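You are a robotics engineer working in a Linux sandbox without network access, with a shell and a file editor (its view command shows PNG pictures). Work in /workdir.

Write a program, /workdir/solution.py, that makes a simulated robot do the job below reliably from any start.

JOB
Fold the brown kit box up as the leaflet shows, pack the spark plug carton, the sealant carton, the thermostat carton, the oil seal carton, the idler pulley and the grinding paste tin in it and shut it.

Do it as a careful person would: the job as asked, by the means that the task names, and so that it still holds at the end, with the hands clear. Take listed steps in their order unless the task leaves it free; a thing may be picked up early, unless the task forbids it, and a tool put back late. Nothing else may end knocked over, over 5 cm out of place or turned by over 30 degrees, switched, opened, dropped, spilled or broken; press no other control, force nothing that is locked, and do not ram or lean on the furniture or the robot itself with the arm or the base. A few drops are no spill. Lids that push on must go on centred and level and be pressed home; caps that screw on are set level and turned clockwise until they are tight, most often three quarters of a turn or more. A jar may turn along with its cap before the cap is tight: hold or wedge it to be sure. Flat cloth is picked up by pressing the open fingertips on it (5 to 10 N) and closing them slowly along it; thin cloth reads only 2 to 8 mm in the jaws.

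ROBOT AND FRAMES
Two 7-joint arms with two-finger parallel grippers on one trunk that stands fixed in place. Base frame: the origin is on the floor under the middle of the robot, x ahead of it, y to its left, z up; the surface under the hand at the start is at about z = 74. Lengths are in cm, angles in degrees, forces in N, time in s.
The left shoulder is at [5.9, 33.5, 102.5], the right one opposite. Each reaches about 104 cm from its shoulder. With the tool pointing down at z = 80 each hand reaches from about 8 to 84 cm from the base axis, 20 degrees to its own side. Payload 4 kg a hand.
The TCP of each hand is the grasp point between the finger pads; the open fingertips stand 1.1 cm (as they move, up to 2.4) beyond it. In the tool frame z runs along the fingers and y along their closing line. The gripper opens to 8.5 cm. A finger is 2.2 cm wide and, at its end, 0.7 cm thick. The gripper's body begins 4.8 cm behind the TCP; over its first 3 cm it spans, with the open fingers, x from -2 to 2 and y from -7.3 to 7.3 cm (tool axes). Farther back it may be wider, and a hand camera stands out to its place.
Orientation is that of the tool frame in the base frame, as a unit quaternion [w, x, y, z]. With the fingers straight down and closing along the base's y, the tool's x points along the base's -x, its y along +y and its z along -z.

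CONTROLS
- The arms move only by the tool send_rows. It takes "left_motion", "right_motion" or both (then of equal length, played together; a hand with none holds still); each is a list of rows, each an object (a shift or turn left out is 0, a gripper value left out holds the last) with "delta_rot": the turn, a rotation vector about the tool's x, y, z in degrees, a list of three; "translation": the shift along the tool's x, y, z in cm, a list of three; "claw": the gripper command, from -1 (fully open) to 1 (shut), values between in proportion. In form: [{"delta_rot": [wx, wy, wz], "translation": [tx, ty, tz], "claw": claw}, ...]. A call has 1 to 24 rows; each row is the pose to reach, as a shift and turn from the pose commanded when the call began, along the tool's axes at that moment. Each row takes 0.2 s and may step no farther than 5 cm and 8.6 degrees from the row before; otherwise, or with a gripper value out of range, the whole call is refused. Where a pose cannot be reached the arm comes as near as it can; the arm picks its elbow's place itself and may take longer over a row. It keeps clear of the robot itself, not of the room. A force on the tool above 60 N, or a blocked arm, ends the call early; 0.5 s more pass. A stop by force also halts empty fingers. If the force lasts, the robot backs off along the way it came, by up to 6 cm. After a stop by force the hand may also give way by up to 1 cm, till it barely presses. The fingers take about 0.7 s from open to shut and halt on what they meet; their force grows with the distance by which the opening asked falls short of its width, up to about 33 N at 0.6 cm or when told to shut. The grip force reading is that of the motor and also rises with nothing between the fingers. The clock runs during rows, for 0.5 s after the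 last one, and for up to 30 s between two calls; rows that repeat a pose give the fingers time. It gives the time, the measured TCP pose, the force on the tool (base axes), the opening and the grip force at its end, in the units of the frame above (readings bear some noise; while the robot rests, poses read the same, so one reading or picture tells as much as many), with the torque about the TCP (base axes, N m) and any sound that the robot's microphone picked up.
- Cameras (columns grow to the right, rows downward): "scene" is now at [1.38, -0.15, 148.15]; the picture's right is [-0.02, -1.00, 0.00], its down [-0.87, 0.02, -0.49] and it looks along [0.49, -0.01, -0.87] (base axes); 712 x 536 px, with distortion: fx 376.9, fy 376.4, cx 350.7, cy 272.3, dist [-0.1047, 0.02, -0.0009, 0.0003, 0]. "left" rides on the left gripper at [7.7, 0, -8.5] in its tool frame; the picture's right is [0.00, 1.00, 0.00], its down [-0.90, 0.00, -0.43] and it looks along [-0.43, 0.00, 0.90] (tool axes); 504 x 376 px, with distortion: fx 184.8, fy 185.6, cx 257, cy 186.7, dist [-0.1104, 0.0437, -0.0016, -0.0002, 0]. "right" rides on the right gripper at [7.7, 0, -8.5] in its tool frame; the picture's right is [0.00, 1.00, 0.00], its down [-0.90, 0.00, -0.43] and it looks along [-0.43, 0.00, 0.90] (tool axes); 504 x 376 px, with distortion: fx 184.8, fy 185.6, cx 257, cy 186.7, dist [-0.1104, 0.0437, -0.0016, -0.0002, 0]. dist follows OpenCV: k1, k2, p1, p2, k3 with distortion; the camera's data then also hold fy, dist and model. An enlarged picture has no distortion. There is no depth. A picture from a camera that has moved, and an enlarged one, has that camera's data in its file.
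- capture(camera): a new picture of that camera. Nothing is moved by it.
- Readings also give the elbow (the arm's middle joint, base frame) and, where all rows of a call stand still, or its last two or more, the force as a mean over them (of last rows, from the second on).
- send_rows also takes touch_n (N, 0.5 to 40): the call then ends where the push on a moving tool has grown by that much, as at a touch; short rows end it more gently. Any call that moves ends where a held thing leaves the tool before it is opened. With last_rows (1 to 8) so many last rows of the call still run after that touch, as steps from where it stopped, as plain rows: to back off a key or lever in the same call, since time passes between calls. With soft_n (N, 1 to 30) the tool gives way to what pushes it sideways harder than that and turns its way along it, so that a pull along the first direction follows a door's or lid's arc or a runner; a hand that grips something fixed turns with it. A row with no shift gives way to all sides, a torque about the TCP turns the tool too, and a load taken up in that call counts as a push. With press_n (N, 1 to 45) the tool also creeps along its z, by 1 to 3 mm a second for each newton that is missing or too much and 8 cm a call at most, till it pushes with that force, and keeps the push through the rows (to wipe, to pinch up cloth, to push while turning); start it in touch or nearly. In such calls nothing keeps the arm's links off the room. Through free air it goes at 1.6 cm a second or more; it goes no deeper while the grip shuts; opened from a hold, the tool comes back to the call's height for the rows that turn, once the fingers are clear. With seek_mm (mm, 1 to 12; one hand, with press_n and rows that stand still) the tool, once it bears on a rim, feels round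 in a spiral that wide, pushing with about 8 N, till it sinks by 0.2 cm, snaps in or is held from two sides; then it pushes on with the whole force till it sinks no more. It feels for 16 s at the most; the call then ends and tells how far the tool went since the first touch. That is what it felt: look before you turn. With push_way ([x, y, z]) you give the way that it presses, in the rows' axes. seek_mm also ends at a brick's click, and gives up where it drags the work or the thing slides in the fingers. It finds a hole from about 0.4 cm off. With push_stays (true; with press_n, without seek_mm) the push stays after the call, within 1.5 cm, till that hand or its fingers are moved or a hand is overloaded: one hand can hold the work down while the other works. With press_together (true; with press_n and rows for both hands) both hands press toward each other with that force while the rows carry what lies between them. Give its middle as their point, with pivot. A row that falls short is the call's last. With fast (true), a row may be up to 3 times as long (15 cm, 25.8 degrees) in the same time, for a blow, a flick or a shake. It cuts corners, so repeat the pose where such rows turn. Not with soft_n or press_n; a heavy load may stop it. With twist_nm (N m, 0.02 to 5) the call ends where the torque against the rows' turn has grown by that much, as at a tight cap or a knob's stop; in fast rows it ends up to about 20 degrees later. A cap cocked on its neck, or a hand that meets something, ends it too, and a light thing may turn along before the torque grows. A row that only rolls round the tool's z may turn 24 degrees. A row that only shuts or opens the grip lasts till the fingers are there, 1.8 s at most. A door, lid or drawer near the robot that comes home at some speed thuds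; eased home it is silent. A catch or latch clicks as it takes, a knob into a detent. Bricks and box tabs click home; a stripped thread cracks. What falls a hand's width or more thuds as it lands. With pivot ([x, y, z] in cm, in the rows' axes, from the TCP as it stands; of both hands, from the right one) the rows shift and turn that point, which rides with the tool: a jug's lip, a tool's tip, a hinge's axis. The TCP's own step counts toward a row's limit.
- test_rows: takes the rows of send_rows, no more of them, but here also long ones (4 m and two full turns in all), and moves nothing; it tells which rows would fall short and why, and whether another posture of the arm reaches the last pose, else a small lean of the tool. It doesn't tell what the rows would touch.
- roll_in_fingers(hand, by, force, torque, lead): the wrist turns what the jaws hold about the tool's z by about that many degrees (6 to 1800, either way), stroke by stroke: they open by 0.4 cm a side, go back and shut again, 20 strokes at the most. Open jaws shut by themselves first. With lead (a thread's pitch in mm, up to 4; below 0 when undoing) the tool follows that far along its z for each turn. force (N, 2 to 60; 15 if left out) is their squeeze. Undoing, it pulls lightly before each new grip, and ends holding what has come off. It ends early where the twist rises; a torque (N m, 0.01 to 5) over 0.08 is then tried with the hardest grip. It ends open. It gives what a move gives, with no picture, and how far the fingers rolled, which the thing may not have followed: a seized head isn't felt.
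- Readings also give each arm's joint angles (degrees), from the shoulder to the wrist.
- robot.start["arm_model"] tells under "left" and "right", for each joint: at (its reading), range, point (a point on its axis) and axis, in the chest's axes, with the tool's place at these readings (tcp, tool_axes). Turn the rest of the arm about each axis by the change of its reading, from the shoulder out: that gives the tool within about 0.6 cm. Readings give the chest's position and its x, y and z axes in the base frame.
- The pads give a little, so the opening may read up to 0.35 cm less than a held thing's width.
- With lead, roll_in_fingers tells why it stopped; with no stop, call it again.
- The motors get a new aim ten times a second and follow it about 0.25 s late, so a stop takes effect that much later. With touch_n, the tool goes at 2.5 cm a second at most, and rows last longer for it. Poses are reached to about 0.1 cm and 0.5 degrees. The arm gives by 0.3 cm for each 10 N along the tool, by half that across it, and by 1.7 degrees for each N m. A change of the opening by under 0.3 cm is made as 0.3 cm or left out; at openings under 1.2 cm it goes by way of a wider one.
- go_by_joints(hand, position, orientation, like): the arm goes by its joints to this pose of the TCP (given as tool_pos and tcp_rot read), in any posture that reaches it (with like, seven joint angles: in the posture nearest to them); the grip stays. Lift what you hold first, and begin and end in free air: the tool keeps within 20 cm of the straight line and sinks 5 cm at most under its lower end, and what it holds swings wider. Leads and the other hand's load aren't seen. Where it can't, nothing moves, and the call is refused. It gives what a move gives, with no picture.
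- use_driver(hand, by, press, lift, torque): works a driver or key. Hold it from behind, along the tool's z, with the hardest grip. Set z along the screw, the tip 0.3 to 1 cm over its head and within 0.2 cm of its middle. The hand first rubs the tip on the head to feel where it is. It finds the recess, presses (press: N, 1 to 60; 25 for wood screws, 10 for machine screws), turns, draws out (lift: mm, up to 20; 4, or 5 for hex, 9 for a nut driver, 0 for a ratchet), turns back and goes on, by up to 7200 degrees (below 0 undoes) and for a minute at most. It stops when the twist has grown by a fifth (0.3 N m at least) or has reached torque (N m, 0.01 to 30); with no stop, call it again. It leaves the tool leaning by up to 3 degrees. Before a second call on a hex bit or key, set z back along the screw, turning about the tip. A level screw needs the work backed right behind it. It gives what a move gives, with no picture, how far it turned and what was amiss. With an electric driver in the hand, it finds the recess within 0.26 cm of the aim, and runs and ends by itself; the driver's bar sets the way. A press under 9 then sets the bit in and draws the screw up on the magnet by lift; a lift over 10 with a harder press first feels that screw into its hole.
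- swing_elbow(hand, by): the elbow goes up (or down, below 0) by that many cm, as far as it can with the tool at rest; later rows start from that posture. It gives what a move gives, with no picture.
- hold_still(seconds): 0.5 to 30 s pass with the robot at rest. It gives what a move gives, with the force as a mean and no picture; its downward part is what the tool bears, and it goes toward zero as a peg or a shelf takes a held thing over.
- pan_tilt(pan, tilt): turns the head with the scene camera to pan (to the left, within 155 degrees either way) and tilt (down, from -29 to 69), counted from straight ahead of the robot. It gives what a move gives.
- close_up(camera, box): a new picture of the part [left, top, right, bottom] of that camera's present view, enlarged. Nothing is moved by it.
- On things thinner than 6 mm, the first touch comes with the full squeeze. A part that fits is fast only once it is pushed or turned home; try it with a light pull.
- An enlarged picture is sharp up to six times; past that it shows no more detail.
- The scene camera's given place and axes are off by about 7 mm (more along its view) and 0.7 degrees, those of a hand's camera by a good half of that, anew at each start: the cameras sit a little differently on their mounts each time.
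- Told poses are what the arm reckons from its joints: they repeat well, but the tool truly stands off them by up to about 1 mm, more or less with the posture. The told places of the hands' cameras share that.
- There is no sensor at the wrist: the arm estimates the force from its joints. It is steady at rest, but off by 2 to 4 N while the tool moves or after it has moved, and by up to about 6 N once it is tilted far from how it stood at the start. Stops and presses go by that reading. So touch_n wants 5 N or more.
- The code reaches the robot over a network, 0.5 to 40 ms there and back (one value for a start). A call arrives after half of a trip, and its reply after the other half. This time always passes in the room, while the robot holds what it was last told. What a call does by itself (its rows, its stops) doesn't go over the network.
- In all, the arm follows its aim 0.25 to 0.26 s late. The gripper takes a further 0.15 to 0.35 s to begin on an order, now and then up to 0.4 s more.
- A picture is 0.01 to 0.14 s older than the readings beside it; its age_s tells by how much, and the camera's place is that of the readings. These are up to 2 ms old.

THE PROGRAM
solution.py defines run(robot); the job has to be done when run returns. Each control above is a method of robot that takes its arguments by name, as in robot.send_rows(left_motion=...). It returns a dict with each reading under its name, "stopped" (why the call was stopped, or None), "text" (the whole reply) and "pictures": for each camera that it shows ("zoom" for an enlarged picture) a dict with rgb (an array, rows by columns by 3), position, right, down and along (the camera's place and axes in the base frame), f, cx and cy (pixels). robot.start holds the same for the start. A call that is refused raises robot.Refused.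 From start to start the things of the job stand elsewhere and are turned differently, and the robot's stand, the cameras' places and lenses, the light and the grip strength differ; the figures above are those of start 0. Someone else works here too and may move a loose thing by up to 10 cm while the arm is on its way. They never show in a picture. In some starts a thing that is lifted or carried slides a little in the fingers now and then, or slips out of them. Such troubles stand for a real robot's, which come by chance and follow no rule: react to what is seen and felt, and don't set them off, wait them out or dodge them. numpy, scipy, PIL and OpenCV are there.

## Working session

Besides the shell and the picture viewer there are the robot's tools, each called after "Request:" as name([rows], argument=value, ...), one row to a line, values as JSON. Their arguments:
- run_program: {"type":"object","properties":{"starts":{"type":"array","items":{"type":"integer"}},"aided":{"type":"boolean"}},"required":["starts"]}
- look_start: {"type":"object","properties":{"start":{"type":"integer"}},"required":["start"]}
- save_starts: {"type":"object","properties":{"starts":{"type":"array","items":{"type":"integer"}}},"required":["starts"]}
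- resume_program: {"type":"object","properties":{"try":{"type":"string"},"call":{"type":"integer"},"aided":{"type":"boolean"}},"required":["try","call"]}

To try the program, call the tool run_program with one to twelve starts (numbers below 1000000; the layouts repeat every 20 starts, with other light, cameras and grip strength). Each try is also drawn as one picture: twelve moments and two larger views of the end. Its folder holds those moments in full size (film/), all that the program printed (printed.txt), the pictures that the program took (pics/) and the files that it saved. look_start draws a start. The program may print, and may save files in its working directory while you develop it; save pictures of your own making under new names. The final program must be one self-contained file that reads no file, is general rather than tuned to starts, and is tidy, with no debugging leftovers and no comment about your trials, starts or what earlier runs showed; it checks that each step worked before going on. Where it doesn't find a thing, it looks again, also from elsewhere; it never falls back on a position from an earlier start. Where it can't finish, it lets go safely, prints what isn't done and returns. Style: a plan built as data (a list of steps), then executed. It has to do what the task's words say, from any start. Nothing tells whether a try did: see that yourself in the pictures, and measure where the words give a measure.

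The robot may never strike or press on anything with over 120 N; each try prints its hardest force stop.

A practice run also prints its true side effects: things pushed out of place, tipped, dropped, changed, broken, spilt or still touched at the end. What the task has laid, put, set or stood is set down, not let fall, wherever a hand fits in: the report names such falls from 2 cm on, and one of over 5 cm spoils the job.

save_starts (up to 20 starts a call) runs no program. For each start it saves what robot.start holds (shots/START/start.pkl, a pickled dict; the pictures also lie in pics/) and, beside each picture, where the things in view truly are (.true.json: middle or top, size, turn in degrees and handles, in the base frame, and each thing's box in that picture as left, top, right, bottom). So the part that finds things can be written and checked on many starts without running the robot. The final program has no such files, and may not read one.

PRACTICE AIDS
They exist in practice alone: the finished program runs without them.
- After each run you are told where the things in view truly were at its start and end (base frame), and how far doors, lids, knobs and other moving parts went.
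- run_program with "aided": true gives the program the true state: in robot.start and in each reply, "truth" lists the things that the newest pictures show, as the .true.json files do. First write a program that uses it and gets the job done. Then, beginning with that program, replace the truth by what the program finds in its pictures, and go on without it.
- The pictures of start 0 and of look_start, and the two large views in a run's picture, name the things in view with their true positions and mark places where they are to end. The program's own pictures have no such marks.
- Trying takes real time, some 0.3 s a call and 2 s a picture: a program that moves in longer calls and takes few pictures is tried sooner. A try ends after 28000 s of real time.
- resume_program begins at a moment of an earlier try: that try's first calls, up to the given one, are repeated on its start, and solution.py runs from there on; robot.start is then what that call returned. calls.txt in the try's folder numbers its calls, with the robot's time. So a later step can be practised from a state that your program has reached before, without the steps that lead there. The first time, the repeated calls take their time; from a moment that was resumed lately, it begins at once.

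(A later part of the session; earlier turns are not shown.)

```bash
cd /workdir; cat src/a_base.py src/b_eyes.py
```

```text
"""Fold the flat kit box into a tray, pack the six parts in it and shut the lid.

Lengths are in cm and angles in degrees. The box frame has its origin on the table under the
middle of the box's floor, with y toward the lid and x along the front wall, away from the robot.
"""
import re
from collections import namedtuple
from contextlib import suppress
from functools import cached_property, lru_cache, partial
from itertools import product, repeat

import cv2
import numpy as np
from scipy.optimize import least_squares
from scipy.spatial import cKDTree
from scipy.spatial.transform import Rotation

X, Y, Z = np.eye(3)
TABLE = 74.0
HANDS = ('left', 'right')
OTHER = {'left': 'right', 'right': 'left'}
SIDE = {'left': 1, 'right': -1}


class Trouble(Exception):
    """A step did not go as it should."""


# ---------------------------------------------------------------- geometry

def vec(*parts):
    return np.array(parts, float)


def unit(v):
    return v / np.maximum(np.linalg.norm(v, axis=-1, keepdims=True), 1e-12)


def cos(angle):
    return np.cos(np.radians(angle))


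def sin(angle):
    return np.sin(np.radians(angle))


def turn(axis, angle):
    return Rotation.from_rotvec(unit(axis) * np.radians(angle)).as_matrix()


def heading(v):
    return np.degrees(np.arctan2(v[1], v[0]))


def wrapped(angle, period=360):
    return (angle + period / 2) % period - period / 2


def upright(camera_side, toward=None, lean=0):
    """Tool axes with the fingers down, the hand camera on one side and the wrist leant over."""
    axes = np.stack([camera_side, np.cross(-Z, camera_side), -Z], 1)
    return axes if toward is None else turn(np.cross(Z, toward), lean) @ axes


class Place(namedtuple('Place', 'x y yaw')):
    """A frame that lies on the table."""

    def axes(self):
        return turn(Z, self.yaw)

    def world(self, points):
        return np.asarray(points, float) @ self.axes().T + vec(self.x, self.y, TABLE)

    def local(self, points):
        return (np.asarray(points, float) - vec(self.x, self.y, TABLE)) @ self.axes()

    def away(self, other):
        return np.hypot(self.x - other.x, self.y - other.y)


def along_outline(corners, step):
    """Points along a closed polygon and the outward normal at each."""
    corners = np.asarray(corners, float)
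    ends = np.roll(corners, -1, 0)
    sense = np.sign(np.sum(corners[:, 0] * ends[:, 1] - corners[:, 1] * ends[:, 0]))
    points, normals = [], []
    for a, b in zip(corners, ends):
        n = max(1, int(np.linalg.norm(b - a) / step))
        points += [a + (b - a) * (i + 0.5) / n for i in range(n)]
        normals += [sense * unit(vec(b[1] - a[1], a[0] - b[0]))] * n
    return np.array(points), np.array(normals)


# ---------------------------------------------------------------- the box and the parts

CARD = 0.3
Panel = namedtuple('Panel', 'parent hinge out outline')
Part = namedtuple('Part', 'length width height colour band marks likeness')


def mirrored(half):
    return half + [(-x, y) for x, y in half[::-1]]


def flat_blank():
    """The panels as they lie flat: each with a point of its hinge and the way out from it."""
    panels = {
        'floor': Panel(None, (0, 0), (0, 0), mirrored([(10.65, -8.15), (10.65, 8.15)])),
        'front wall': Panel('floor', (0, -8.15), (0, -1), mirrored([(10.8, -8.15), (10.8, -13.46)])),
        'wall top': Panel('front wall', (0, -13.46), (0, -1), mirrored([(10.5, -13.46), (10.5, -14.13)])),
        'inner wall': Panel('wall top', (0, -14.13), (0, -1), mirrored(
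            [(10.45, -14.13), (10.15, -19.33), (7.8, -19.33), (7.7, -19.6), (4.1, -19.6), (4.0, -19.33)])),
        'back wall': Panel('floor', (0, 8.15), (0, 1), mirrored([(10.75, 8.15), (10.75, 13.48)])),
        'lid': Panel('back wall', (0, 13.48), (0, 1), mirrored([(10.25, 13.48), (10.25, 28.76)])),
        'flap': Panel('lid', (0, 28.7), (0, 1), mirrored([(9.85, 28.7), (8.6, 33.33)]))}
    ear = [(15.84, 7.83), (15.84, 11.8), (14.82, 13.86), (10.95, 13.86), (10.95, 7.83)]
    wing = [(10.2, 14.05), (11.1, 14.3), (12.05, 14.88), (12.93, 15.85), (13.75, 17.13), (14.75, 19),
            (14.75, 26.45), (10.2, 28.2)]
    for name, s in (('near', -1), ('far', 1)):
        wall = [(s * 10.65, -7.83), (s * 16.03, -7.83), (s * 16.03, 7.83), (s * 10.65, 7.83)]
        panels[name + ' wall'] = Panel('floor', (s * 10.65, 0), (s, 0), wall)
        panels[name + ' wing'] = Panel('lid', (s * 10.2, 23), (s, 0), [(s * x, y) for x, y in wing])
        for end, t in (('front', -1), ('back', 1)):
            panels[f'{name} {end} ear'] = Panel(
                name + ' wall', (s * 13, t * 7.83), (0, t), [(s * x, t * y) for x, y in ear])
    return panels


PANELS = flat_blank()
WHITE, DARK, STEEL, BROWN = (1.65, 1.65, 1.65), (0.48, 0.48, 0.48), (1.25, 1.25, 1.32), (1.09, 0.92, 0.74)
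# Colours are multiples of the table's grey. A carton has a band along one side and a line of
# print; a round part has rings, each given by its radius. A match needs the likeness to count.
PARTS = {
    'spark plug carton': Part(8.8, 4.6, 2.4, (1.65, 1.4, 0.42), DARK, {0.5: (1.25, 1.08, 0.42)}, 0.52),
    'sealant carton': Part(11.8, 2.8, 2.2, (1.35, 0.5, 0.48), WHITE, {0.5: (1.55, 0.95, 0.95)}, 0.56),
    'thermostat carton': Part(5.4, 5.4, 2.8, (0.42, 0.72, 1.3), WHITE, {0.3: (0.8, 1.0, 1.45)}, 0.56),
    'oil seal carton': Part(4.8, 4.8, 1.8, (0.48, 0.88, 0.65), WHITE, {0.35: (0.95, 1.2, 1.08)}, 0.62),
    'idler pulley': Part(5.2, 5.2, 2.4, STEEL, None, {2.05: (0.85, 0.36, 0.36), 1.45: STEEL, 0.55: DARK}, 0.42),
    'grinding paste tin': Part(4.6, 4.6, 2.5, WHITE, None, {1.6: (1.35, 1.22, 1.22)}, 0.55)}


def folded(name, points, angles, z=CARD / 2):
    """Where points of a flat panel are, in the box frame, with the hinges at these angles."""
    points = np.c_[np.asarray(points, float), np.broadcast_to(z, len(points))]
    while PANELS[name].parent:
        panel = PANELS[name]
        if angles.get(name):
            hinge = vec(*panel.hinge, CARD / 2)
            points = (points - hinge) @ turn(np.cross(vec(*panel.out, 0), Z), angles[name]).T + hinge
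        name = panel.parent
    return points


def footprint(name, step=0.8):
    """Points round the rim of a part, in its own frame."""
    part = PARTS[name]
    if part.band is None:
        around = np.arange(0, 360, 20)
        return np.c_[cos(around), sin(around), 0 * around] * part.width / 2
    a, b = part.length / 2, part.width / 2
    corners = [(a, b), (-a, b), (-a, -b), (a, -b)]
    rim = np.r_[along_outline(corners, step)[0], corners]
    return np.c_[rim, np.zeros(len(rim))]


# ---------------------------------------------------------------- pictures

GLARE = np.log(255 + 6)


class View:
    """A picture with its camera. The mount's error is a turn and a shift in the camera's axes."""

    def __init__(self, picture, camera, mount, table=None):
        self.picture, self.camera, self.mount = picture, camera, mount
        self.tones = np.log(np.asarray(picture['rgb'], np.float32) + 6)
        self.axes = np.array([picture['right'], picture['down'], picture['along']], float).T
        self.size = vec(*self.tones.shape[1::-1])
        self.hidden = np.zeros(self.tones.shape[:2], np.uint8)
        self.table = table_tone(self) if table is None else table

    @cached_property
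    def card(self):
        """About 1 where the picture shows brown card, about 0 elsewhere."""
        tones = cv2.GaussianBlur(self.tones, (0, 0), 0.7)
        clipped = tones[..., 0] > GLARE - 0.04
        tones -= self.table
        warm = np.where(clipped, np.maximum(warmth(tones), 1.75 * (tones[..., 1] - tones[..., 2])), warmth(tones))
        brown = (warm < 0.95) & (np.abs(greenness(tones) - 0.02) < 0.14)
        return (np.clip(warm / 0.35, -0.2, 1.4) * brown).astype(np.float32)

    def paint(self, mask, points):
        """Fill in, on a mask, the convex body that these points span."""
        points = points[(points - self.eye()) @ self.axes[:, 2] > 1]
        if len(points) > 2:
            pixels = np.clip(self.pixels(points), -3000, 3000).round().astype(np.int32)
            cv2.fillConvexPoly(mask, cv2.convexHull(pixels), 1)

    def eye(self):
        return np.asarray(self.picture['position']) + self.axes @ self.mount[3:]

    def pixels(self, points, mount=None):
        c, mount = self.picture, self.mount if mount is None else mount
        p = (points - np.asarray(c['position'])) @ self.axes - mount[3:]
        p = p @ Rotation.from_rotvec(np.radians(mount[:3])).as_matrix()
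        depth = np.maximum(p[..., 2], 1e-3)
        x, y = np.clip(p[..., 0] / depth, -3, 3), np.clip(p[..., 1] / depth, -3, 3)
        if c.get('dist') is not None:
            k1, k2, p1, p2, k3 = c['dist']
            r = x * x + y * y
            gain = 1 + r * (k1 + r * (k2 + r * k3))
            x, y = (x * gain + 2 * p1 * x * y + p2 * (r + 2 * x * x),
                    y * gain + p1 * (r + 2 * y * y) + 2 * p2 * x * y)
        return np.stack([c['f'] * x + c['cx'], c.get('fy', c['f']) * y + c['cy']], -1) - 0.5

    def scale(self, points):
        """Pixels to a cm at these points."""
        return self.picture['f'] / np.linalg.norm(points - self.eye(), axis=-1)

    def shows(self, pixels):
        return np.all((pixels > 2) & (pixels < self.size - 3), -1)

    def read(self, pixels, image=None):
        image, pixels = self.tones if image is None else image, pixels.astype(np.float32)
        return cv2.remap(image, pixels[..., 0], pixels[..., 1], cv2.INTER_LINEAR, borderMode=cv2.BORDER_REPLICATE)

    def plan(self, place, height, half_x, half_y, step):
        """A level plane seen from above, in tones against the table's: rows run along x, columns along y."""
        points = place.world(level_grid(height, half_x, half_y, step))
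        return self.read(self.pixels(points)) - self.table, points


def level_grid(height, half_x, half_y, step):
    xs, ys = (np.arange(-round(h / step), round(h / step) + 1) * step for h in (half_x, half_y))
    return np.stack(np.broadcast_arrays(xs[:, None], ys[None], height), -1)


def warmth(tones):
    return tones[..., 0] - tones[..., 2]


def greenness(tones):
    return tones[..., 1] - (tones[..., 0] + tones[..., 2]) / 2


def neutral(tones):
    """Grey, white or card: lit, and neither green nor purple."""
    return (np.abs(greenness(tones)) < 0.09) & (tones[..., 1] > -0.8)


def table_tone(view):
    """The bare table's tones in a picture that shows much of it."""
    tones = view.read(view.pixels(Place(55, -5, 0).world(level_grid(0, 28, 45, 0.5))))
    tones = tones[(tones[..., 1] > np.percentile(tones[..., 1], 70) - 0.7) & (np.abs(greenness(tones)) < 0.2)]
    cool = np.abs(warmth(tones) - np.percentile(warmth(tones), 25)) < 0.07
    return np.median(tones[cool], 0)


Rim = namedtuple('Rim', 'points normals names')


def silhouette(view, place, angles, step=0.6):
    """Points of the box's outline in this view (box frame), with outward normals (pixels)."""
    mask = view.hidden.copy()
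    points, normals, names = [], [], []
    for name, panel in PANELS.items():
        flat, out = along_outline(panel.outline, step)
        faces = np.array([folded(name, flat, angles, z) for z in (0, CARD)])
        seen = view.pixels(place.world(faces))
        corners = np.array([folded(name, panel.outline, angles, z) for z in (0, CARD)])
        view.paint(mask, place.world(np.concatenate([*faces, *corners])))
        beside = [view.pixels(place.world(folded(name, flat + 0.1 * way, angles, 0))) - seen[0]
                  for way in (out[:, ::-1] * [1, -1], out)]
        normal = unit(beside[0][:, ::-1] * [1, -1])
        normal *= np.sign(np.sum(normal * beside[1], 1) + 1e-9)[:, None]
        outer = np.argmax(np.sum(seen * normal, -1), 0)
        points.append(faces[outer, np.arange(len(flat))])
        normals.append(normal)
        names += [name] * len(flat)
    points, normals, names = np.concatenate(points), np.concatenate(normals), np.array(names)
    world = place.world(points)
    pixels, scale = view.pixels(world), view.scale(world)[:, None]
    probes = np.array([pixels + normals * np.maximum(d * scale, 2) for d in (0.2, 0.45, 0.8)])
    keep = ~view.read(probes, mask).any(0) & view.shows(probes).all(0) & (view.read(pixels[None], view.hidden)[0] == 0)
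    return Rim(points[keep], normals[keep], names[keep])


def find_rim(view, place, rim, reach):
    """Where card ends within reach of each outline point: the points found, and their pixels."""
    world = place.world(rim.points)
    pixels, limit = view.pixels(world), reach * view.scale(world)[:, None] + 1
    offsets = np.arange(-2 * int(limit.max()) - 10, 2 * int(limit.max()) + 11) / 2
    lines = pixels[:, None] + rim.normals[:, None] * offsets[:, None]
    across = rim.normals[:, None, ::-1] * [1, -1]
    profile = np.mean([view.read(lines + across * d, view.card) for d in range(-2, 3)], 0)
    windows = np.lib.stride_tricks.sliding_window_view(profile, 21, 1)
    fall = windows[..., :10].mean(-1) - windows[..., 11:].mean(-1)
    off = np.abs(offsets[10:-10]) / limit
    best = np.argmax(np.where(off <= 1, fall - 0.2 * off, -1), 1)
    window = windows[np.arange(len(best)), best]
    inner, outer = window[:, :4].mean(1), window[:, -4:].mean(1)
    good = (inner > 0.7) & (outer < 0.3)
    share = (window[:, 4:-4].mean(1) - outer) / np.maximum(inner - outer, 0.1)
    found = pixels + rim.normals * (offsets[best + 10] + 6.5 * (share - 0.5) + 0.35)[:, None]
    return Rim(*(part[good] for part in rim)), found[good]


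def rim_errors(view, place, rim, found, mount=None):
    world = place.world(rim.points)
    return np.sum((view.pixels(world, mount) - found) * rim.normals, 1) / view.scale(world)


def search_box(view, guess, angles, span, turn_span):
    """The place round a guess where the box's outline best parts card from no card."""
    rim = silhouette(view, guess, angles, 1.2)
    world = guess.world(rim.points)
    soft = cv2.GaussianBlur(view.card, (0, 0), 0.5 * float(view.scale(world).mean()))
    out = rim.normals * view.scale(world)[:, None]
    moves = level_grid(0, span, span, 1.0).reshape(-1, 1, 3)
    best = (-np.inf, guess)
    for change in np.arange(-turn_span, turn_span + 0.1, 3.0):
        pixels = view.pixels(guess._replace(yaw=guess.yaw + change).world(rim.points) + moves)
        scores = np.mean(view.read(pixels - out, soft) - view.read(pixels + out, soft), 1)
        dx, dy, _ = moves[np.argmax(scores), 0]
        best = max(best, (scores.max(), Place(guess.x + dx, guess.y + dy, guess.yaw + change)))
    return best[1]


def fit_box(view, place, angles, loose=(), reaches=(1.6, 0.7, 0.35)):
    """Fit the box's outline to a view. Gives the place and the share of the outline that agrees."""
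    for reach in reaches:
        rim = silhouette(view, place, angles)
        firm = ~np.isin(rim.names, list(loose))
        if firm.sum() < 15:
            return place, 0.0
        seen, found = find_rim(view, place, Rim(*(part[firm] for part in rim)), reach)
        if len(found) < 15:
            return place, 0.0
        start = vec(*place)
        fit = least_squares(
            lambda p: np.r_[rim_errors(view, Place(*p), seen, found), (p - start) * [0.05, 0.05, 0.02]],
            start, loss='cauchy', f_scale=reach / 4)
        place = Place(*fit.x)
    return place, np.sum(np.abs(fit.fun[:-3]) < 0.2) / firm.sum()


def hinge_angle(views, place, before, after, name):
    """The angle at which the edges of a panel, and of those that hang on it, best match the views'.

    The other hinges are as after the fold once this one is half way there, else as before it. Seen
    edge on, a panel tells little, so angles near the expected one have a small head start.
    """
    def outline(panel, angle):
        angles = {**(after if angle > after[name] / 2 else before), name: angle}
        return place.world(folded(panel, along_outline(PANELS[panel].outline, 0.4)[0], angles))

    moving = [name]
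    for other, panel in PANELS.items():
        moving += [other] * (panel.parent in moving)
    trials = np.arange(-70, 181, 1.5)
    edges = np.array([np.concatenate([outline(panel, angle) for panel in moving]) for angle in trials])
    scores = 0.06 * np.exp(-((trials - after[name]) / 20) ** 2)
    for view in views:
        fixed = view.hidden.copy()
        for other in set(PANELS) - set(moving):
            cv2.polylines(fixed, [view.pixels(outline(other, 0)).round().astype(np.int32)], True, 1, 5)
        layers = cv2.GaussianBlur(np.dstack([view.tones.mean(-1), 0.4 * view.card]), (0, 0), 0.8)
        slope = np.sqrt(sum(np.sum(g * g, -1) for g in np.gradient(layers, axis=(0, 1))))
        evidence = cv2.GaussianBlur(np.clip(cv2.dilate(slope, np.ones((3, 3))) / 0.06, 0, 1), (0, 0), 1.2)
        evidence[fixed > 0] = 0.5
        pixels = view.pixels(edges)
        scores += np.where(view.shows(pixels), view.read(pixels, evidence), 0.5).mean(1) / len(views)
    return float(trials[np.argmax(scores)])


def calibrate(views, place):
    """Place of the flat blank and mount errors of the cameras that best explain all the views.

    Also gives the share of the outline that agrees in the worst view.
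    """
    cameras = sorted({view.camera for view in views})
    spread = np.concatenate([[0.7] * 6 if camera == 'scene' else [0.4] * 6 for camera in cameras])
    places = [fit_box(view, place, {}, reaches=(2.5, 1.2, 0.6))[0] for view in views]
    state = np.r_[place, np.zeros(len(spread))]
    for reach in (0.7, 0.35, 0.25):
        rims = [find_rim(v, p, silhouette(v, p, {}), reach) for v, p in zip(views, places)]

        def errors(p):
            mounts = dict(zip(cameras, p[3:].reshape(-1, 6)))
            return np.concatenate([rim_errors(v, Place(*p[:3]), *rim, mounts[v.camera])
                                   for v, rim in zip(views, rims)] + [0.15 * p[3:] / spread])

        state = least_squares(errors, state, loss='soft_l1', f_scale=reach / 3).x
        places = [Place(*state[:3])] * len(views)
        mounts = dict(zip(cameras, state[3:].reshape(-1, 6)))
        for view in views:
            view.mount = mounts[view.camera]
    agreement = [np.sum(np.abs(rim_errors(v, places[0], *rim)) < 0.15) / len(silhouette(v, places[0], {}).points)
                 for v, rim in zip(views, rims)]
    return places[0], mounts, min(agreement)


def contrasts(tones, step, by_hue):
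    """How hue and brightness differ from those round about. Hue finds a part, brightness shapes it."""
    grey = tones.mean(-1, keepdims=True)
    hue = tones - grey
    if not by_hue:
        hue /= np.maximum(np.linalg.norm(hue, axis=-1, keepdims=True) / 0.5, 1)
    tones = (hue + (0.3 if by_hue else 0.6) * grey).astype(np.float32)
    return tones - cv2.GaussianBlur(tones, (0, 0), 1.8 / step)


def part_looks(name, yaw, skew, step, ground):
    """How a part should look with its foot askew of its top: its tones, their zone, its lines."""
    def outside(x, y):
        if part.band is None:
            return np.hypot(x, y) - part.width / 2
        return np.maximum(np.abs(x) - part.length / 2, np.abs(y) - part.width / 2)

    part = PARTS[name]
    count = round((np.hypot(part.length, part.width) / 2 + 3) / step)
    u, v = np.mgrid[-count:count + 1, -count:count + 1] * step
    x, y = u * cos(yaw) + v * sin(yaw), v * cos(yaw) - u * sin(yaw)
    dx, dy, _ = skew @ turn(Z, yaw)
    top, body = outside(x, y), np.min([outside(x - k * dx, y - k * dy) for k in (0, 0.33, 0.67, 1)], 0)
    if part.band is None:
        zones = [(np.hypot(x, y) - radius, colour) for radius, colour in part.marks.items()]
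        lines = [top] + [zone for zone, _ in zones] * (len(zones) > 1)
    else:
        zones = [(np.maximum(np.abs(x) - 0.43 * part.length, np.abs(y - 0.13 * part.width) - half), colour)
                 for half, colour in part.marks.items()]
        zones.append((np.maximum(top, y + 0.22 * part.width), part.band))
        lines = [top, zones[-1][0]]
    look = np.full((*x.shape, 3), np.log(ground) - 0.15)
    for distance, colour in [(body, np.multiply(0.55, part.colour)), (top, part.colour)] + zones:
        look += np.clip(0.5 - distance / max(step, 0.2), 0, 1)[..., None] * (np.log(colour) - look)
    return look, (body < 0.6).astype(np.float32), np.exp(-(np.min(np.abs(lines), 0) / 0.1) ** 2).astype(np.float32)


def find_part(view, name, near, span, floor, allowed):
    """The best match for a part's top within span of a place: how alike it is, and its place."""
    part = PARTS[name]

    def matches(centre, yaws, half, step, measure, count=1):
        size = half + np.hypot(part.length, part.width) / 2 + 3.5
        tones, points = view.plan(centre._replace(yaw=0), floor + part.height, size, size, step)
        inside = (np.hypot(points[..., 0] - centre.x, points[..., 1] - centre.y) <= half) & allowed(points)
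        inside &= view.shows(view.pixels(points))
        if half > 5:
            inside &= cv2.blur(neutral(tones).astype(np.float32), (round(13 / step),) * 2) > 0.45
        score, yaws = measure(tones, step), yaws if part.band else [0]
        sight_line = view.eye() - centre.world(Z * (floor + part.height))
        skew = sight_line * part.height / (sight_line[2] + part.height)
        scores = np.array([score(*part_looks(name, yaw, skew, step, BROWN if floor else 1)) for yaw in yaws])
        best, turns = (np.pad(a, (len(inside) - len(a)) // 2) for a in (scores.max(0), scores.argmax(0)))
        for _ in range(count):
            spot = np.unravel_index(np.argmax(best * inside), best.shape)
            yield (float(best[spot]), Place(*points[spot][:2], yaws[turns[spot]])) if inside[spot] else (0.0, centre)
            inside &= np.linalg.norm(points - points[spot], axis=-1) > 4

    def likeness(tones, step, by_hue=True):
        seen = contrasts(tones, step, by_hue)
        energy = np.sum(seen * seen, -1)

        def score(look, zone, _):
            look = contrasts(np.minimum(look, GLARE - view.table), step, by_hue) * zone[..., None]
            due = np.sum(look * look)
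            found = np.maximum(cv2.matchTemplate(energy, zone, cv2.TM_CCORR), 0.2 * due)
            return cv2.matchTemplate(seen, look, cv2.TM_CCORR) / np.sqrt(found * due)
        return score

    def edges(tones, _):
        def slopes(image, least):
            slope = np.array(np.gradient(cv2.GaussianBlur(image, (0, 0), 1.2), axis=(0, 1)), np.float32)
            size = np.sqrt(np.sum(slope * slope, (0, -1), keepdims=True))
            return slope / (size + least)

        seen = slopes(tones, 0.02)
        return lambda look, _, lines: sum(cv2.matchTemplate(a, b * lines[..., None], cv2.TM_CCORR)
                                          for a, b in zip(seen, slopes(look, 1e-3))) / lines.sum()

    def refined(place):
        _, place = next(matches(place, np.arange(0, 360, 12), 3, 0.25, likeness))
        yaws = place.yaw + np.add.outer(range(0, 360, 90), (-8, -4, 0, 4, 8)).ravel()
        _, place = next(matches(place, yaws, 2.2, 0.15, partial(likeness, by_hue=False)))
        alike, place = next(matches(place, place.yaw + np.arange(-4, 5, 2), 0.4, 0.12, likeness))
        outlined, place = next(matches(place, place.yaw + np.arange(-4, 4.1, 1), 0.5, 0.06, edges))
        return (alike + outlined) / 2, place

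    guesses = matches(near, np.arange(0, 360, 15), span, 0.4, likeness, 4) if span > 5 else [(0, near)]
    return max(refined(guess) for _, guess in guesses)


def strongest_line(view, centre, half_x, half_y, slants, length, measure):
    """The line of this length, about square to x, along which the measure is greatest."""
    best = (-np.inf, centre)
    for slant in slants:
        tones, points = view.plan(centre._replace(yaw=slant), 0, half_x, half_y, 0.2)
        votes = cv2.blur(measure(tones).astype(np.float32), (round(length / 0.2), 1), borderType=cv2.BORDER_CONSTANT)
        at = np.unravel_index(np.argmax(votes), votes.shape)
        best = max(best, (float(votes[at]), Place(*points[at][:2], slant)))
    return best


def find_table_edge(view, box):
    """The table's near edge: a frame on it with x pointing onto the table."""
    def measure(tones):
        inner, outer, floor = (np.roll(tones, n, 0) for n in (-1, 1, 14))
        top = (np.abs(warmth(inner)) < 0.12) & (inner[..., 1] > -0.4)
        return np.clip(inner[..., 1] - outer[..., 1], 0, 0.7) * top * (floor[..., 1] < -0.4)
    return strongest_line(view, Place(box.x - 20, box.y, 0), 22, 60, np.arange(-6, 6.1, 0.5), 120, measure)


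def find_leaflet(view, box):
    """The foot of the leaflet: a frame at its middle with x pointing behind it."""
    def measure(tones):
        light = cv2.blur(tones[..., 2], (1, 3))
        before, behind = np.roll(tones, 3, 0), np.roll(light, -3, 0)
        bare = np.abs(warmth(before)) < 0.15
        rise = np.clip(behind - np.roll(light, 2, 0), 0, 0.35)
        return rise * bare * (behind > 0.03) * (np.roll(light, 12, 0) < behind - 0.1)
    return strongest_line(view, Place(box.x + 28, box.y, 0), 16, 50, np.arange(-30, 30.1, 1.5), 42, measure)
```

```bash
cd /workdir; cat src/c_arms.py src/d_work.py
```

```text
# ---------------------------------------------------------------- the arms

SHOULDERS = {hand: vec(5.9, 33.5 * SIDE[hand], 102.5) for hand in HANDS}
SHUT, WIDE = 0.0, 8.5
WRIST = 31.0


def tip_reach(width):
    """How far the fingertips stand beyond the TCP at this opening."""
    return np.sqrt(5.7 ** 2 - (3.7 - (WIDE - width) / 2) ** 2) - 3.235


class Pose(namedtuple('Pose', 'tcp axes width')):
    """A hand's TCP, its tool axes and its opening."""

    def tip(self):
        return self.tcp + self.axes[:, 2] * tip_reach(self.width)

    def wrist(self):
        return self.tcp - self.axes[:, 2] * WRIST

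    def shifted(self, by):
        return self._replace(tcp=self.tcp + by)

    def opened(self, width):
        return self._replace(width=width)

    def turned(self, axis, angle):
        return tip_at(self.tip(), turn(axis, angle) @ self.axes, self.width)

    def placed(self, frame):
        return Pose(frame.world(self.tcp), frame.axes() @ self.axes, self.width)

    def body(self):
        return self.tcp + hand_points(round(self.width * 2) / 2) @ self.axes.T


def tip_at(tip, axes, width=SHUT):
    return Pose(np.asarray(tip, float) - axes[:, 2] * tip_reach(width), axes, width)


class Block(namedtuple('Block', 'origin axes low high')):
    """Something that the hands keep clear of."""

    def gap(self, points):
        local = (points - self.origin) @ self.axes
        beyond = np.maximum(np.subtract(self.low, local), local - self.high)
        return np.min(np.linalg.norm(np.maximum(beyond, 0), axis=-1) + np.minimum(beyond.max(-1), 0))


@lru_cache(maxsize=None)
def hand_pieces(width):
    """Points that fill a gripper, its camera and its wrist, piece by piece, in the tool frame."""
    def piece(*spans):
        steps = [np.linspace(a, b, max(2, int(abs(b - a) / 1.2) + 1)) for a, b in spans]
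        return np.stack(np.meshgrid(*steps), -1).reshape(-1, 3)

    def column(radius, start, end):
        return np.array([(radius * cos(a), radius * sin(a), z)
                         for a in range(0, 360, 20) for z in np.arange(start, end, -1.2)])

    tip, share = tip_reach(width), width / WIDE
    pieces = [piece((-5.8, 0), (-2.2, 2.2), (-11.6, -7.8)), piece((2, 9.5), (-1.8, 1.8), (-10.3, -6.7)),
              piece((0, 7.5), (-4.7, 4.7), (-17.1, -13.6)), column(3.75, -8.6, -13.6), column(4.6, -13.6, -35.6),
              piece((-1.95, 1.95), (-6.1 - 1.2 * share, 6.1 + 1.2 * share), (-8.1, -6.1)),
              piece((-1.95, 1.95), (-4.5 - 2.5 * share, 4.5 + 2.5 * share), (-5.1, -4.4))]
    for s in (-1, 1):
        pieces += [piece((-1.1, 1.1), (s * width / 2, s * (width / 2 + 1.25)), (tip - 3.8, tip)),
                   piece((-1.35, 1.35), (s * width / 2, s * (2.9 + 3.3 * share)), (-3.6, -2.4))]
    return pieces


@lru_cache(maxsize=None)
def hand_points(width):
    return np.concatenate(hand_pieces(width))


def in_reach(hand, pose, margin=0.5):
    return 26 + margin < np.linalg.norm(pose.wrist() - SHOULDERS[hand]) < 71.5 - margin


def swing(hand, bearing):
    """How far a hand's camera has to swing from the arm's own side to this bearing."""
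    return abs(wrapped(bearing - 90 * SIDE[hand]))


def attitude(hand, axes):
    """A hand's lean as a level rotation vector, and its camera's bearing from the arm's own side."""
    axis = np.cross(-Z, axes[:, 2])
    lean = axis * np.arccos(np.clip(-axes[2, 2], -1, 1)) / max(np.linalg.norm(axis), 1e-9)
    bearing = heading(Rotation.from_rotvec(-lean).apply(axes[:, 0]))
    return np.r_[np.degrees(lean[:2]), wrapped(bearing - 90 * SIDE[hand])]


def between(hand, start, end, count):
    """Even steps from one pose to another; the camera swings by way of the arm's own side."""
    first, last = attitude(hand, start.axes), attitude(hand, end.axes)
    poses = []
    for share in np.arange(1, count + 1) / count:
        lean_x, lean_y, bearing = first + (last - first) * share
        axes = turn(Z, bearing) @ upright(Y * SIDE[hand])
        axes = Rotation.from_rotvec(np.radians([lean_x, lean_y, 0])).as_matrix() @ axes
        poses.append(Pose(start.tcp + (end.tcp - start.tcp) * share, axes, end.width))
    return poses


class Arms:
    """The robot's controls, with paths given as lists of poses."""

    def __init__(self, robot):
        self.robot, self.now = robot, robot.start
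        self.aims = {hand: self.measured(hand) for hand in HANDS}
        self.leaflet = None
        self.clicks = 0

    def call(self, control, **arguments):
        try:
            reply = getattr(self.robot, control)(**arguments)
        except self.robot.Refused as refusal:
            raise Trouble(f'{control} was refused: {refusal}') from refusal
        if 'left_tool_pos' in reply:
            self.now = reply
        self.clicks += sum(line.count('click') for line in re.findall(r'heard:.*', reply['text']))
        return reply

    def measured(self, hand):
        w, x, y, z = self.now[hand + '_tcp_rot']
        width = float(np.clip(self.now[hand + '_width'], SHUT, WIDE))
        return Pose(vec(*self.now[hand + '_tool_pos']), Rotation.from_quat([x, y, z, w]).as_matrix(), width)

    def force(self, hand):
        return vec(*self.now[hand + '_ft_force'])

    def settle(self, *hands):
        """Count further moves of these hands from where they truly stand."""
        for hand in hands:
            self.aims[hand] = self.measured(hand).opened(self.aims[hand].width)

    def eased(self, hand, pose):
        """The pose, leant about its fingertips no more than the reach and the leaflet ask for."""
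        for lean in sorted(range(-40, 41), key=abs):
            trial = pose.turned(Y, lean) if lean else pose
            if in_reach(hand, trial, 0) and (self.leaflet is None or self.leaflet.gap(trial.body()) > 0.6):
                return trial
        raise Trouble(f'the {hand} hand cannot get to {pose.tip().round(1)}')

    def spread(self, paths, step, angle):
        """Rows for paths that are played together; a shorter path waits at its end."""
        rows, last = {hand: [] for hand in paths}, dict(self.aims)
        for i in range(max(map(len, paths.values()))):
            keys = {hand: path[min(i, len(path) - 1)] for hand, path in paths.items()}
            count = 1
            for hand, key in keys.items():
                change = attitude(hand, key.axes) - attitude(hand, last[hand].axes)
                count = max(count, np.linalg.norm(key.tcp - last[hand].tcp) / step,
                            (np.hypot(*change[:2]) + abs(change[2])) / angle)
            for hand, key in keys.items():
                rows[hand] += between(hand, last[hand], key, int(np.ceil(count - 1e-6)))
            last.update(keys)
        return rows

    def keep_apart(self, rows):
        def gap(left, right):
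            if np.linalg.norm(left.tcp - right.tcp) > 45:
                return np.inf
            return cKDTree(left.body()).query(right.body(), distance_upper_bound=3)[0].min()

        least = min(0.9, gap(*(self.aims[hand] for hand in HANDS)) - 0.1)
        for poses in zip(*(rows.get(hand) or repeat(self.aims[hand]) for hand in HANDS)):
            if gap(*poses) < least:
                raise Trouble('the hands would meet')

    def move(self, paths, step=4.5, carrying=False, **options):
        rows = {hand: [self.eased(hand, pose) for pose in poses]
                for hand, poses in self.spread(paths, step, 8.0).items()}
        rows = self.spread(rows, 4.95, 8.55)
        self.keep_apart(rows)
        total = len(next(iter(rows.values())))
        for batch in np.array_split(np.arange(total), -(-total // 24)):
            before = dict(self.aims)
            stop = self.send({hand: [poses[i] for i in batch] for hand, poses in rows.items()}, options)
            if stop and (carrying or 'held thing' not in stop):
                raise Trouble(stop)
            if stop:
                done = batch[0] + min(int(re.search(r'row (\d+)', stop).group(1)), len(batch)) - 1
                rest = {hand: rows[hand][done:] if hand in rows else [before[hand]] for hand in HANDS}
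                return self.move(rest, 4.95, **options)

    def lower(self, hand, pose, slack, **options):
        """Come down gently to a pose; a touch may end the way no more than slack before it."""
        try:
            self.move({hand: [pose]}, step=1.0, touch_n=12, **options)
        except Trouble as trouble:
            if 'held thing' in str(trouble) or np.linalg.norm(self.measured(hand).tcp - pose.tcp) > slack:
                raise

    def send(self, rows, options):
        """One call of rows. Gives why it was stopped, if it was."""
        motions = {}
        for hand, poses in rows.items():
            tcp, axes, _ = self.aims[hand]
            motions[hand + '_motion'] = [
                {'translation': ((pose.tcp - tcp) @ axes).tolist(),
                 'delta_rot': np.degrees(Rotation.from_matrix(axes.T @ pose.axes).as_rotvec()).tolist(),
                 'claw': float(np.clip(1 - 2 * pose.width / WIDE, -1, 1))} for pose in poses]
        reply = self.call('send_rows', **motions, **options)
        self.aims.update({hand: poses[-1] for hand, poses in rows.items()})
        stop = reply['stopped'] or ('a pose was out of reach' if re.search('short|reach', reply['text']) else None)
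        if stop:
            self.settle(*HANDS)
        return stop

# ---------------------------------------------------------------- what is known of the table

def at(x, y, z, axes, width=SHUT):
    return tip_at(vec(x, y, z), axes, width)


def own_side(hand):
    return Y * SIDE[hand]


def aside(hand):
    """Where a hand waits, in the box frame, so that the box can be seen."""
    return at(0, 34 if hand == 'left' else -23, 14, upright(own_side(hand)))


def parked(hand):
    """Where a hand waits, in the base frame, so that the whole table can be seen."""
    return at(30, 46 * SIDE[hand], TABLE + 18, upright(own_side(hand)))


class Work:
    """The arms, the cameras and what they have found."""

    def __init__(self, robot):
        self.arms = Arms(robot)
        self.mounts = {camera: np.zeros(6) for camera in ('scene',) + HANDS}
        self.tables = {}
        self.overview = self.box = self.edge = self.leaflet = self.station = self.first_side = None
        self.angles, self.loose = {}, set()
        self.parts, self.carried, self.vacant = {}, {}, {name: [] for name in PARTS}

    def move(self, paths, frame=None, **options):
        """Play paths that are given in the box frame, or in another frame on the table."""
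        frame = frame or self.box
        self.arms.move({hand: [pose.placed(frame) for pose in path] for hand, path in paths.items()}, **options)

    def route(self, hand, goal):
        """A way through free air to a pose in the base frame: over the box, and round the leaflet."""
        start = self.arms.aims[hand]
        ends = self.box.local([start.tip(), goal.tip()])
        over_lid = self.angles.get('back wall') and ends[:, 1].max() > 9 and ends[:, 1].min() < 30
        height = max(self.corners()[:, 2].max() + 4.5 if over_lid else 9, ends[:, 2].min())
        ways = []
        for pose, end in zip((start, goal), ends):
            high = pose.shifted(Z * max(0, height - end[2]))
            ways.append([high] + [high.shifted(-X * (end[0] - 14))] * int(end[0] > 20))
        return ways[0] + ways[1][::-1] + [goal]

    def travel(self, goals, **options):
        self.arms.move({hand: self.route(hand, goal) for hand, goal in goals.items()}, **options)
        self.arms.settle(*goals)

    def stand_aside(self, *hands):
        self.travel({hand: aside(hand).opened(self.arms.aims[hand].width).placed(self.box) for hand in hands})

    def view(self, camera, around=None):
        """A new picture; with points to show, an enlarged one of the scene camera."""
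        if around is None:
            picture = self.arms.call('capture', camera=camera)['pictures'][camera]
        else:
            pixels = self.overview.pixels(around)
            window = np.clip([pixels.min(0), pixels.max(0)], 0, self.overview.size - 1)
            picture = self.arms.call('close_up', camera=camera, box=window.round().astype(int).ravel().tolist())
            picture = picture['pictures']['zoom']
        view = View(picture, camera, self.mounts[camera], self.tables.get(camera))
        self.tables[camera] = view.table
        for hand in HANDS:
            pose = self.arms.measured(hand)
            for piece in hand_pieces(round(pose.width * 2) / 2)[(5 if hand == camera else 0):]:
                view.paint(view.hidden, pose.tcp + piece @ pose.axes.T)
            if camera == 'scene':
                joints = np.array([pose.wrist(), self.arms.now[hand + '_elbow']])
                view.paint(view.hidden, (joints[:, None] + 6.5 * np.r_[np.eye(3), -np.eye(3)]).reshape(-1, 3))
        view.hidden = cv2.dilate(view.hidden, np.ones((9, 9), np.uint8))
        if around is None and camera == 'scene':
            self.overview = view
        return view

    def survey(self):
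        """A view of the whole table."""
        self.travel({hand: parked(hand) for hand in HANDS})
        return self.view('scene')

    def corners(self):
        return np.concatenate([folded(name, panel.outline, self.angles) for name, panel in PANELS.items()])

    def close_view(self):
        margin = 4 * np.r_[np.eye(3), -np.eye(3)]
        return self.view('scene', self.box.world((self.corners()[:, None] + margin).reshape(-1, 3)))

    def look(self):
        """Find the box again, far and wide if need be. Gives the view."""
        for wide in (False, True):
            if wide:
                guess = search_box(self.view('scene'), self.box, self.angles, 14, 33)
                self.box, known = guess, self.box
            view = self.close_view()
            place, agreement = fit_box(view, self.box, self.angles, self.loose)
            if agreement > 0.6 or (wide and agreement > 0.35):
                self.box = place
                return view
        self.box = known
        raise Trouble('the box is not to be seen as it should be')

    def confirm(self, name, rest, slack, hanging=None):
        """Stand aside, and see that a panel's hinge has come to rest near an angle. Gives its angle.

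        Hanging are the angles that the fold gives to panels which hang on this one.
        """
        self.stand_aside(*HANDS)
        before, after = self.angles, {**self.angles, **(hanging or {}), name: rest}
        unsure = {panel for panel in after if after[panel] != before.get(panel)}
        self.angles, self.loose = after, self.loose | unsure
        views = [self.look(), self.view('left' if PANELS[name].hinge[1] > 0 else 'right')]
        seen = hinge_angle(views, self.box, before, after, name)
        if abs(seen - rest) > slack:
            self.angles = {**(after if seen > rest / 2 else before), name: seen}
            raise Trouble(f'the {name} stands at {seen:.0f} degrees')
        self.loose -= unsure | {name}
        return seen

    def blocks(self, but):
        """The box, the leaflet and the parts, but for one."""
        blocks = [self.arms.leaflet]
        for name, place in self.parts.items():
            half = vec(*PARTS[name][:2], 0) / 2 * (1 if PARTS[name].band else 0.85)
            if name != but:
                blocks.append(Block(place.world(0 * Z), place.axes(), -half, half + Z * PARTS[name].height))
        for name, panel in PANELS.items():
            if self.angles.get(name) or (self.angles.get('back wall') and name == 'lid'):
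                origin, *ends = self.box.world(folded(name, [(0, 0), (1, 0), (0, 1)], self.angles))
                x, y = ends - origin
                low, high = np.min(panel.outline, 0), np.max(panel.outline, 0)
                blocks.append(Block(origin, np.stack([x, y, np.cross(x, y)], 1), (*low, -0.15), (*high, 0.15)))
        return blocks
```

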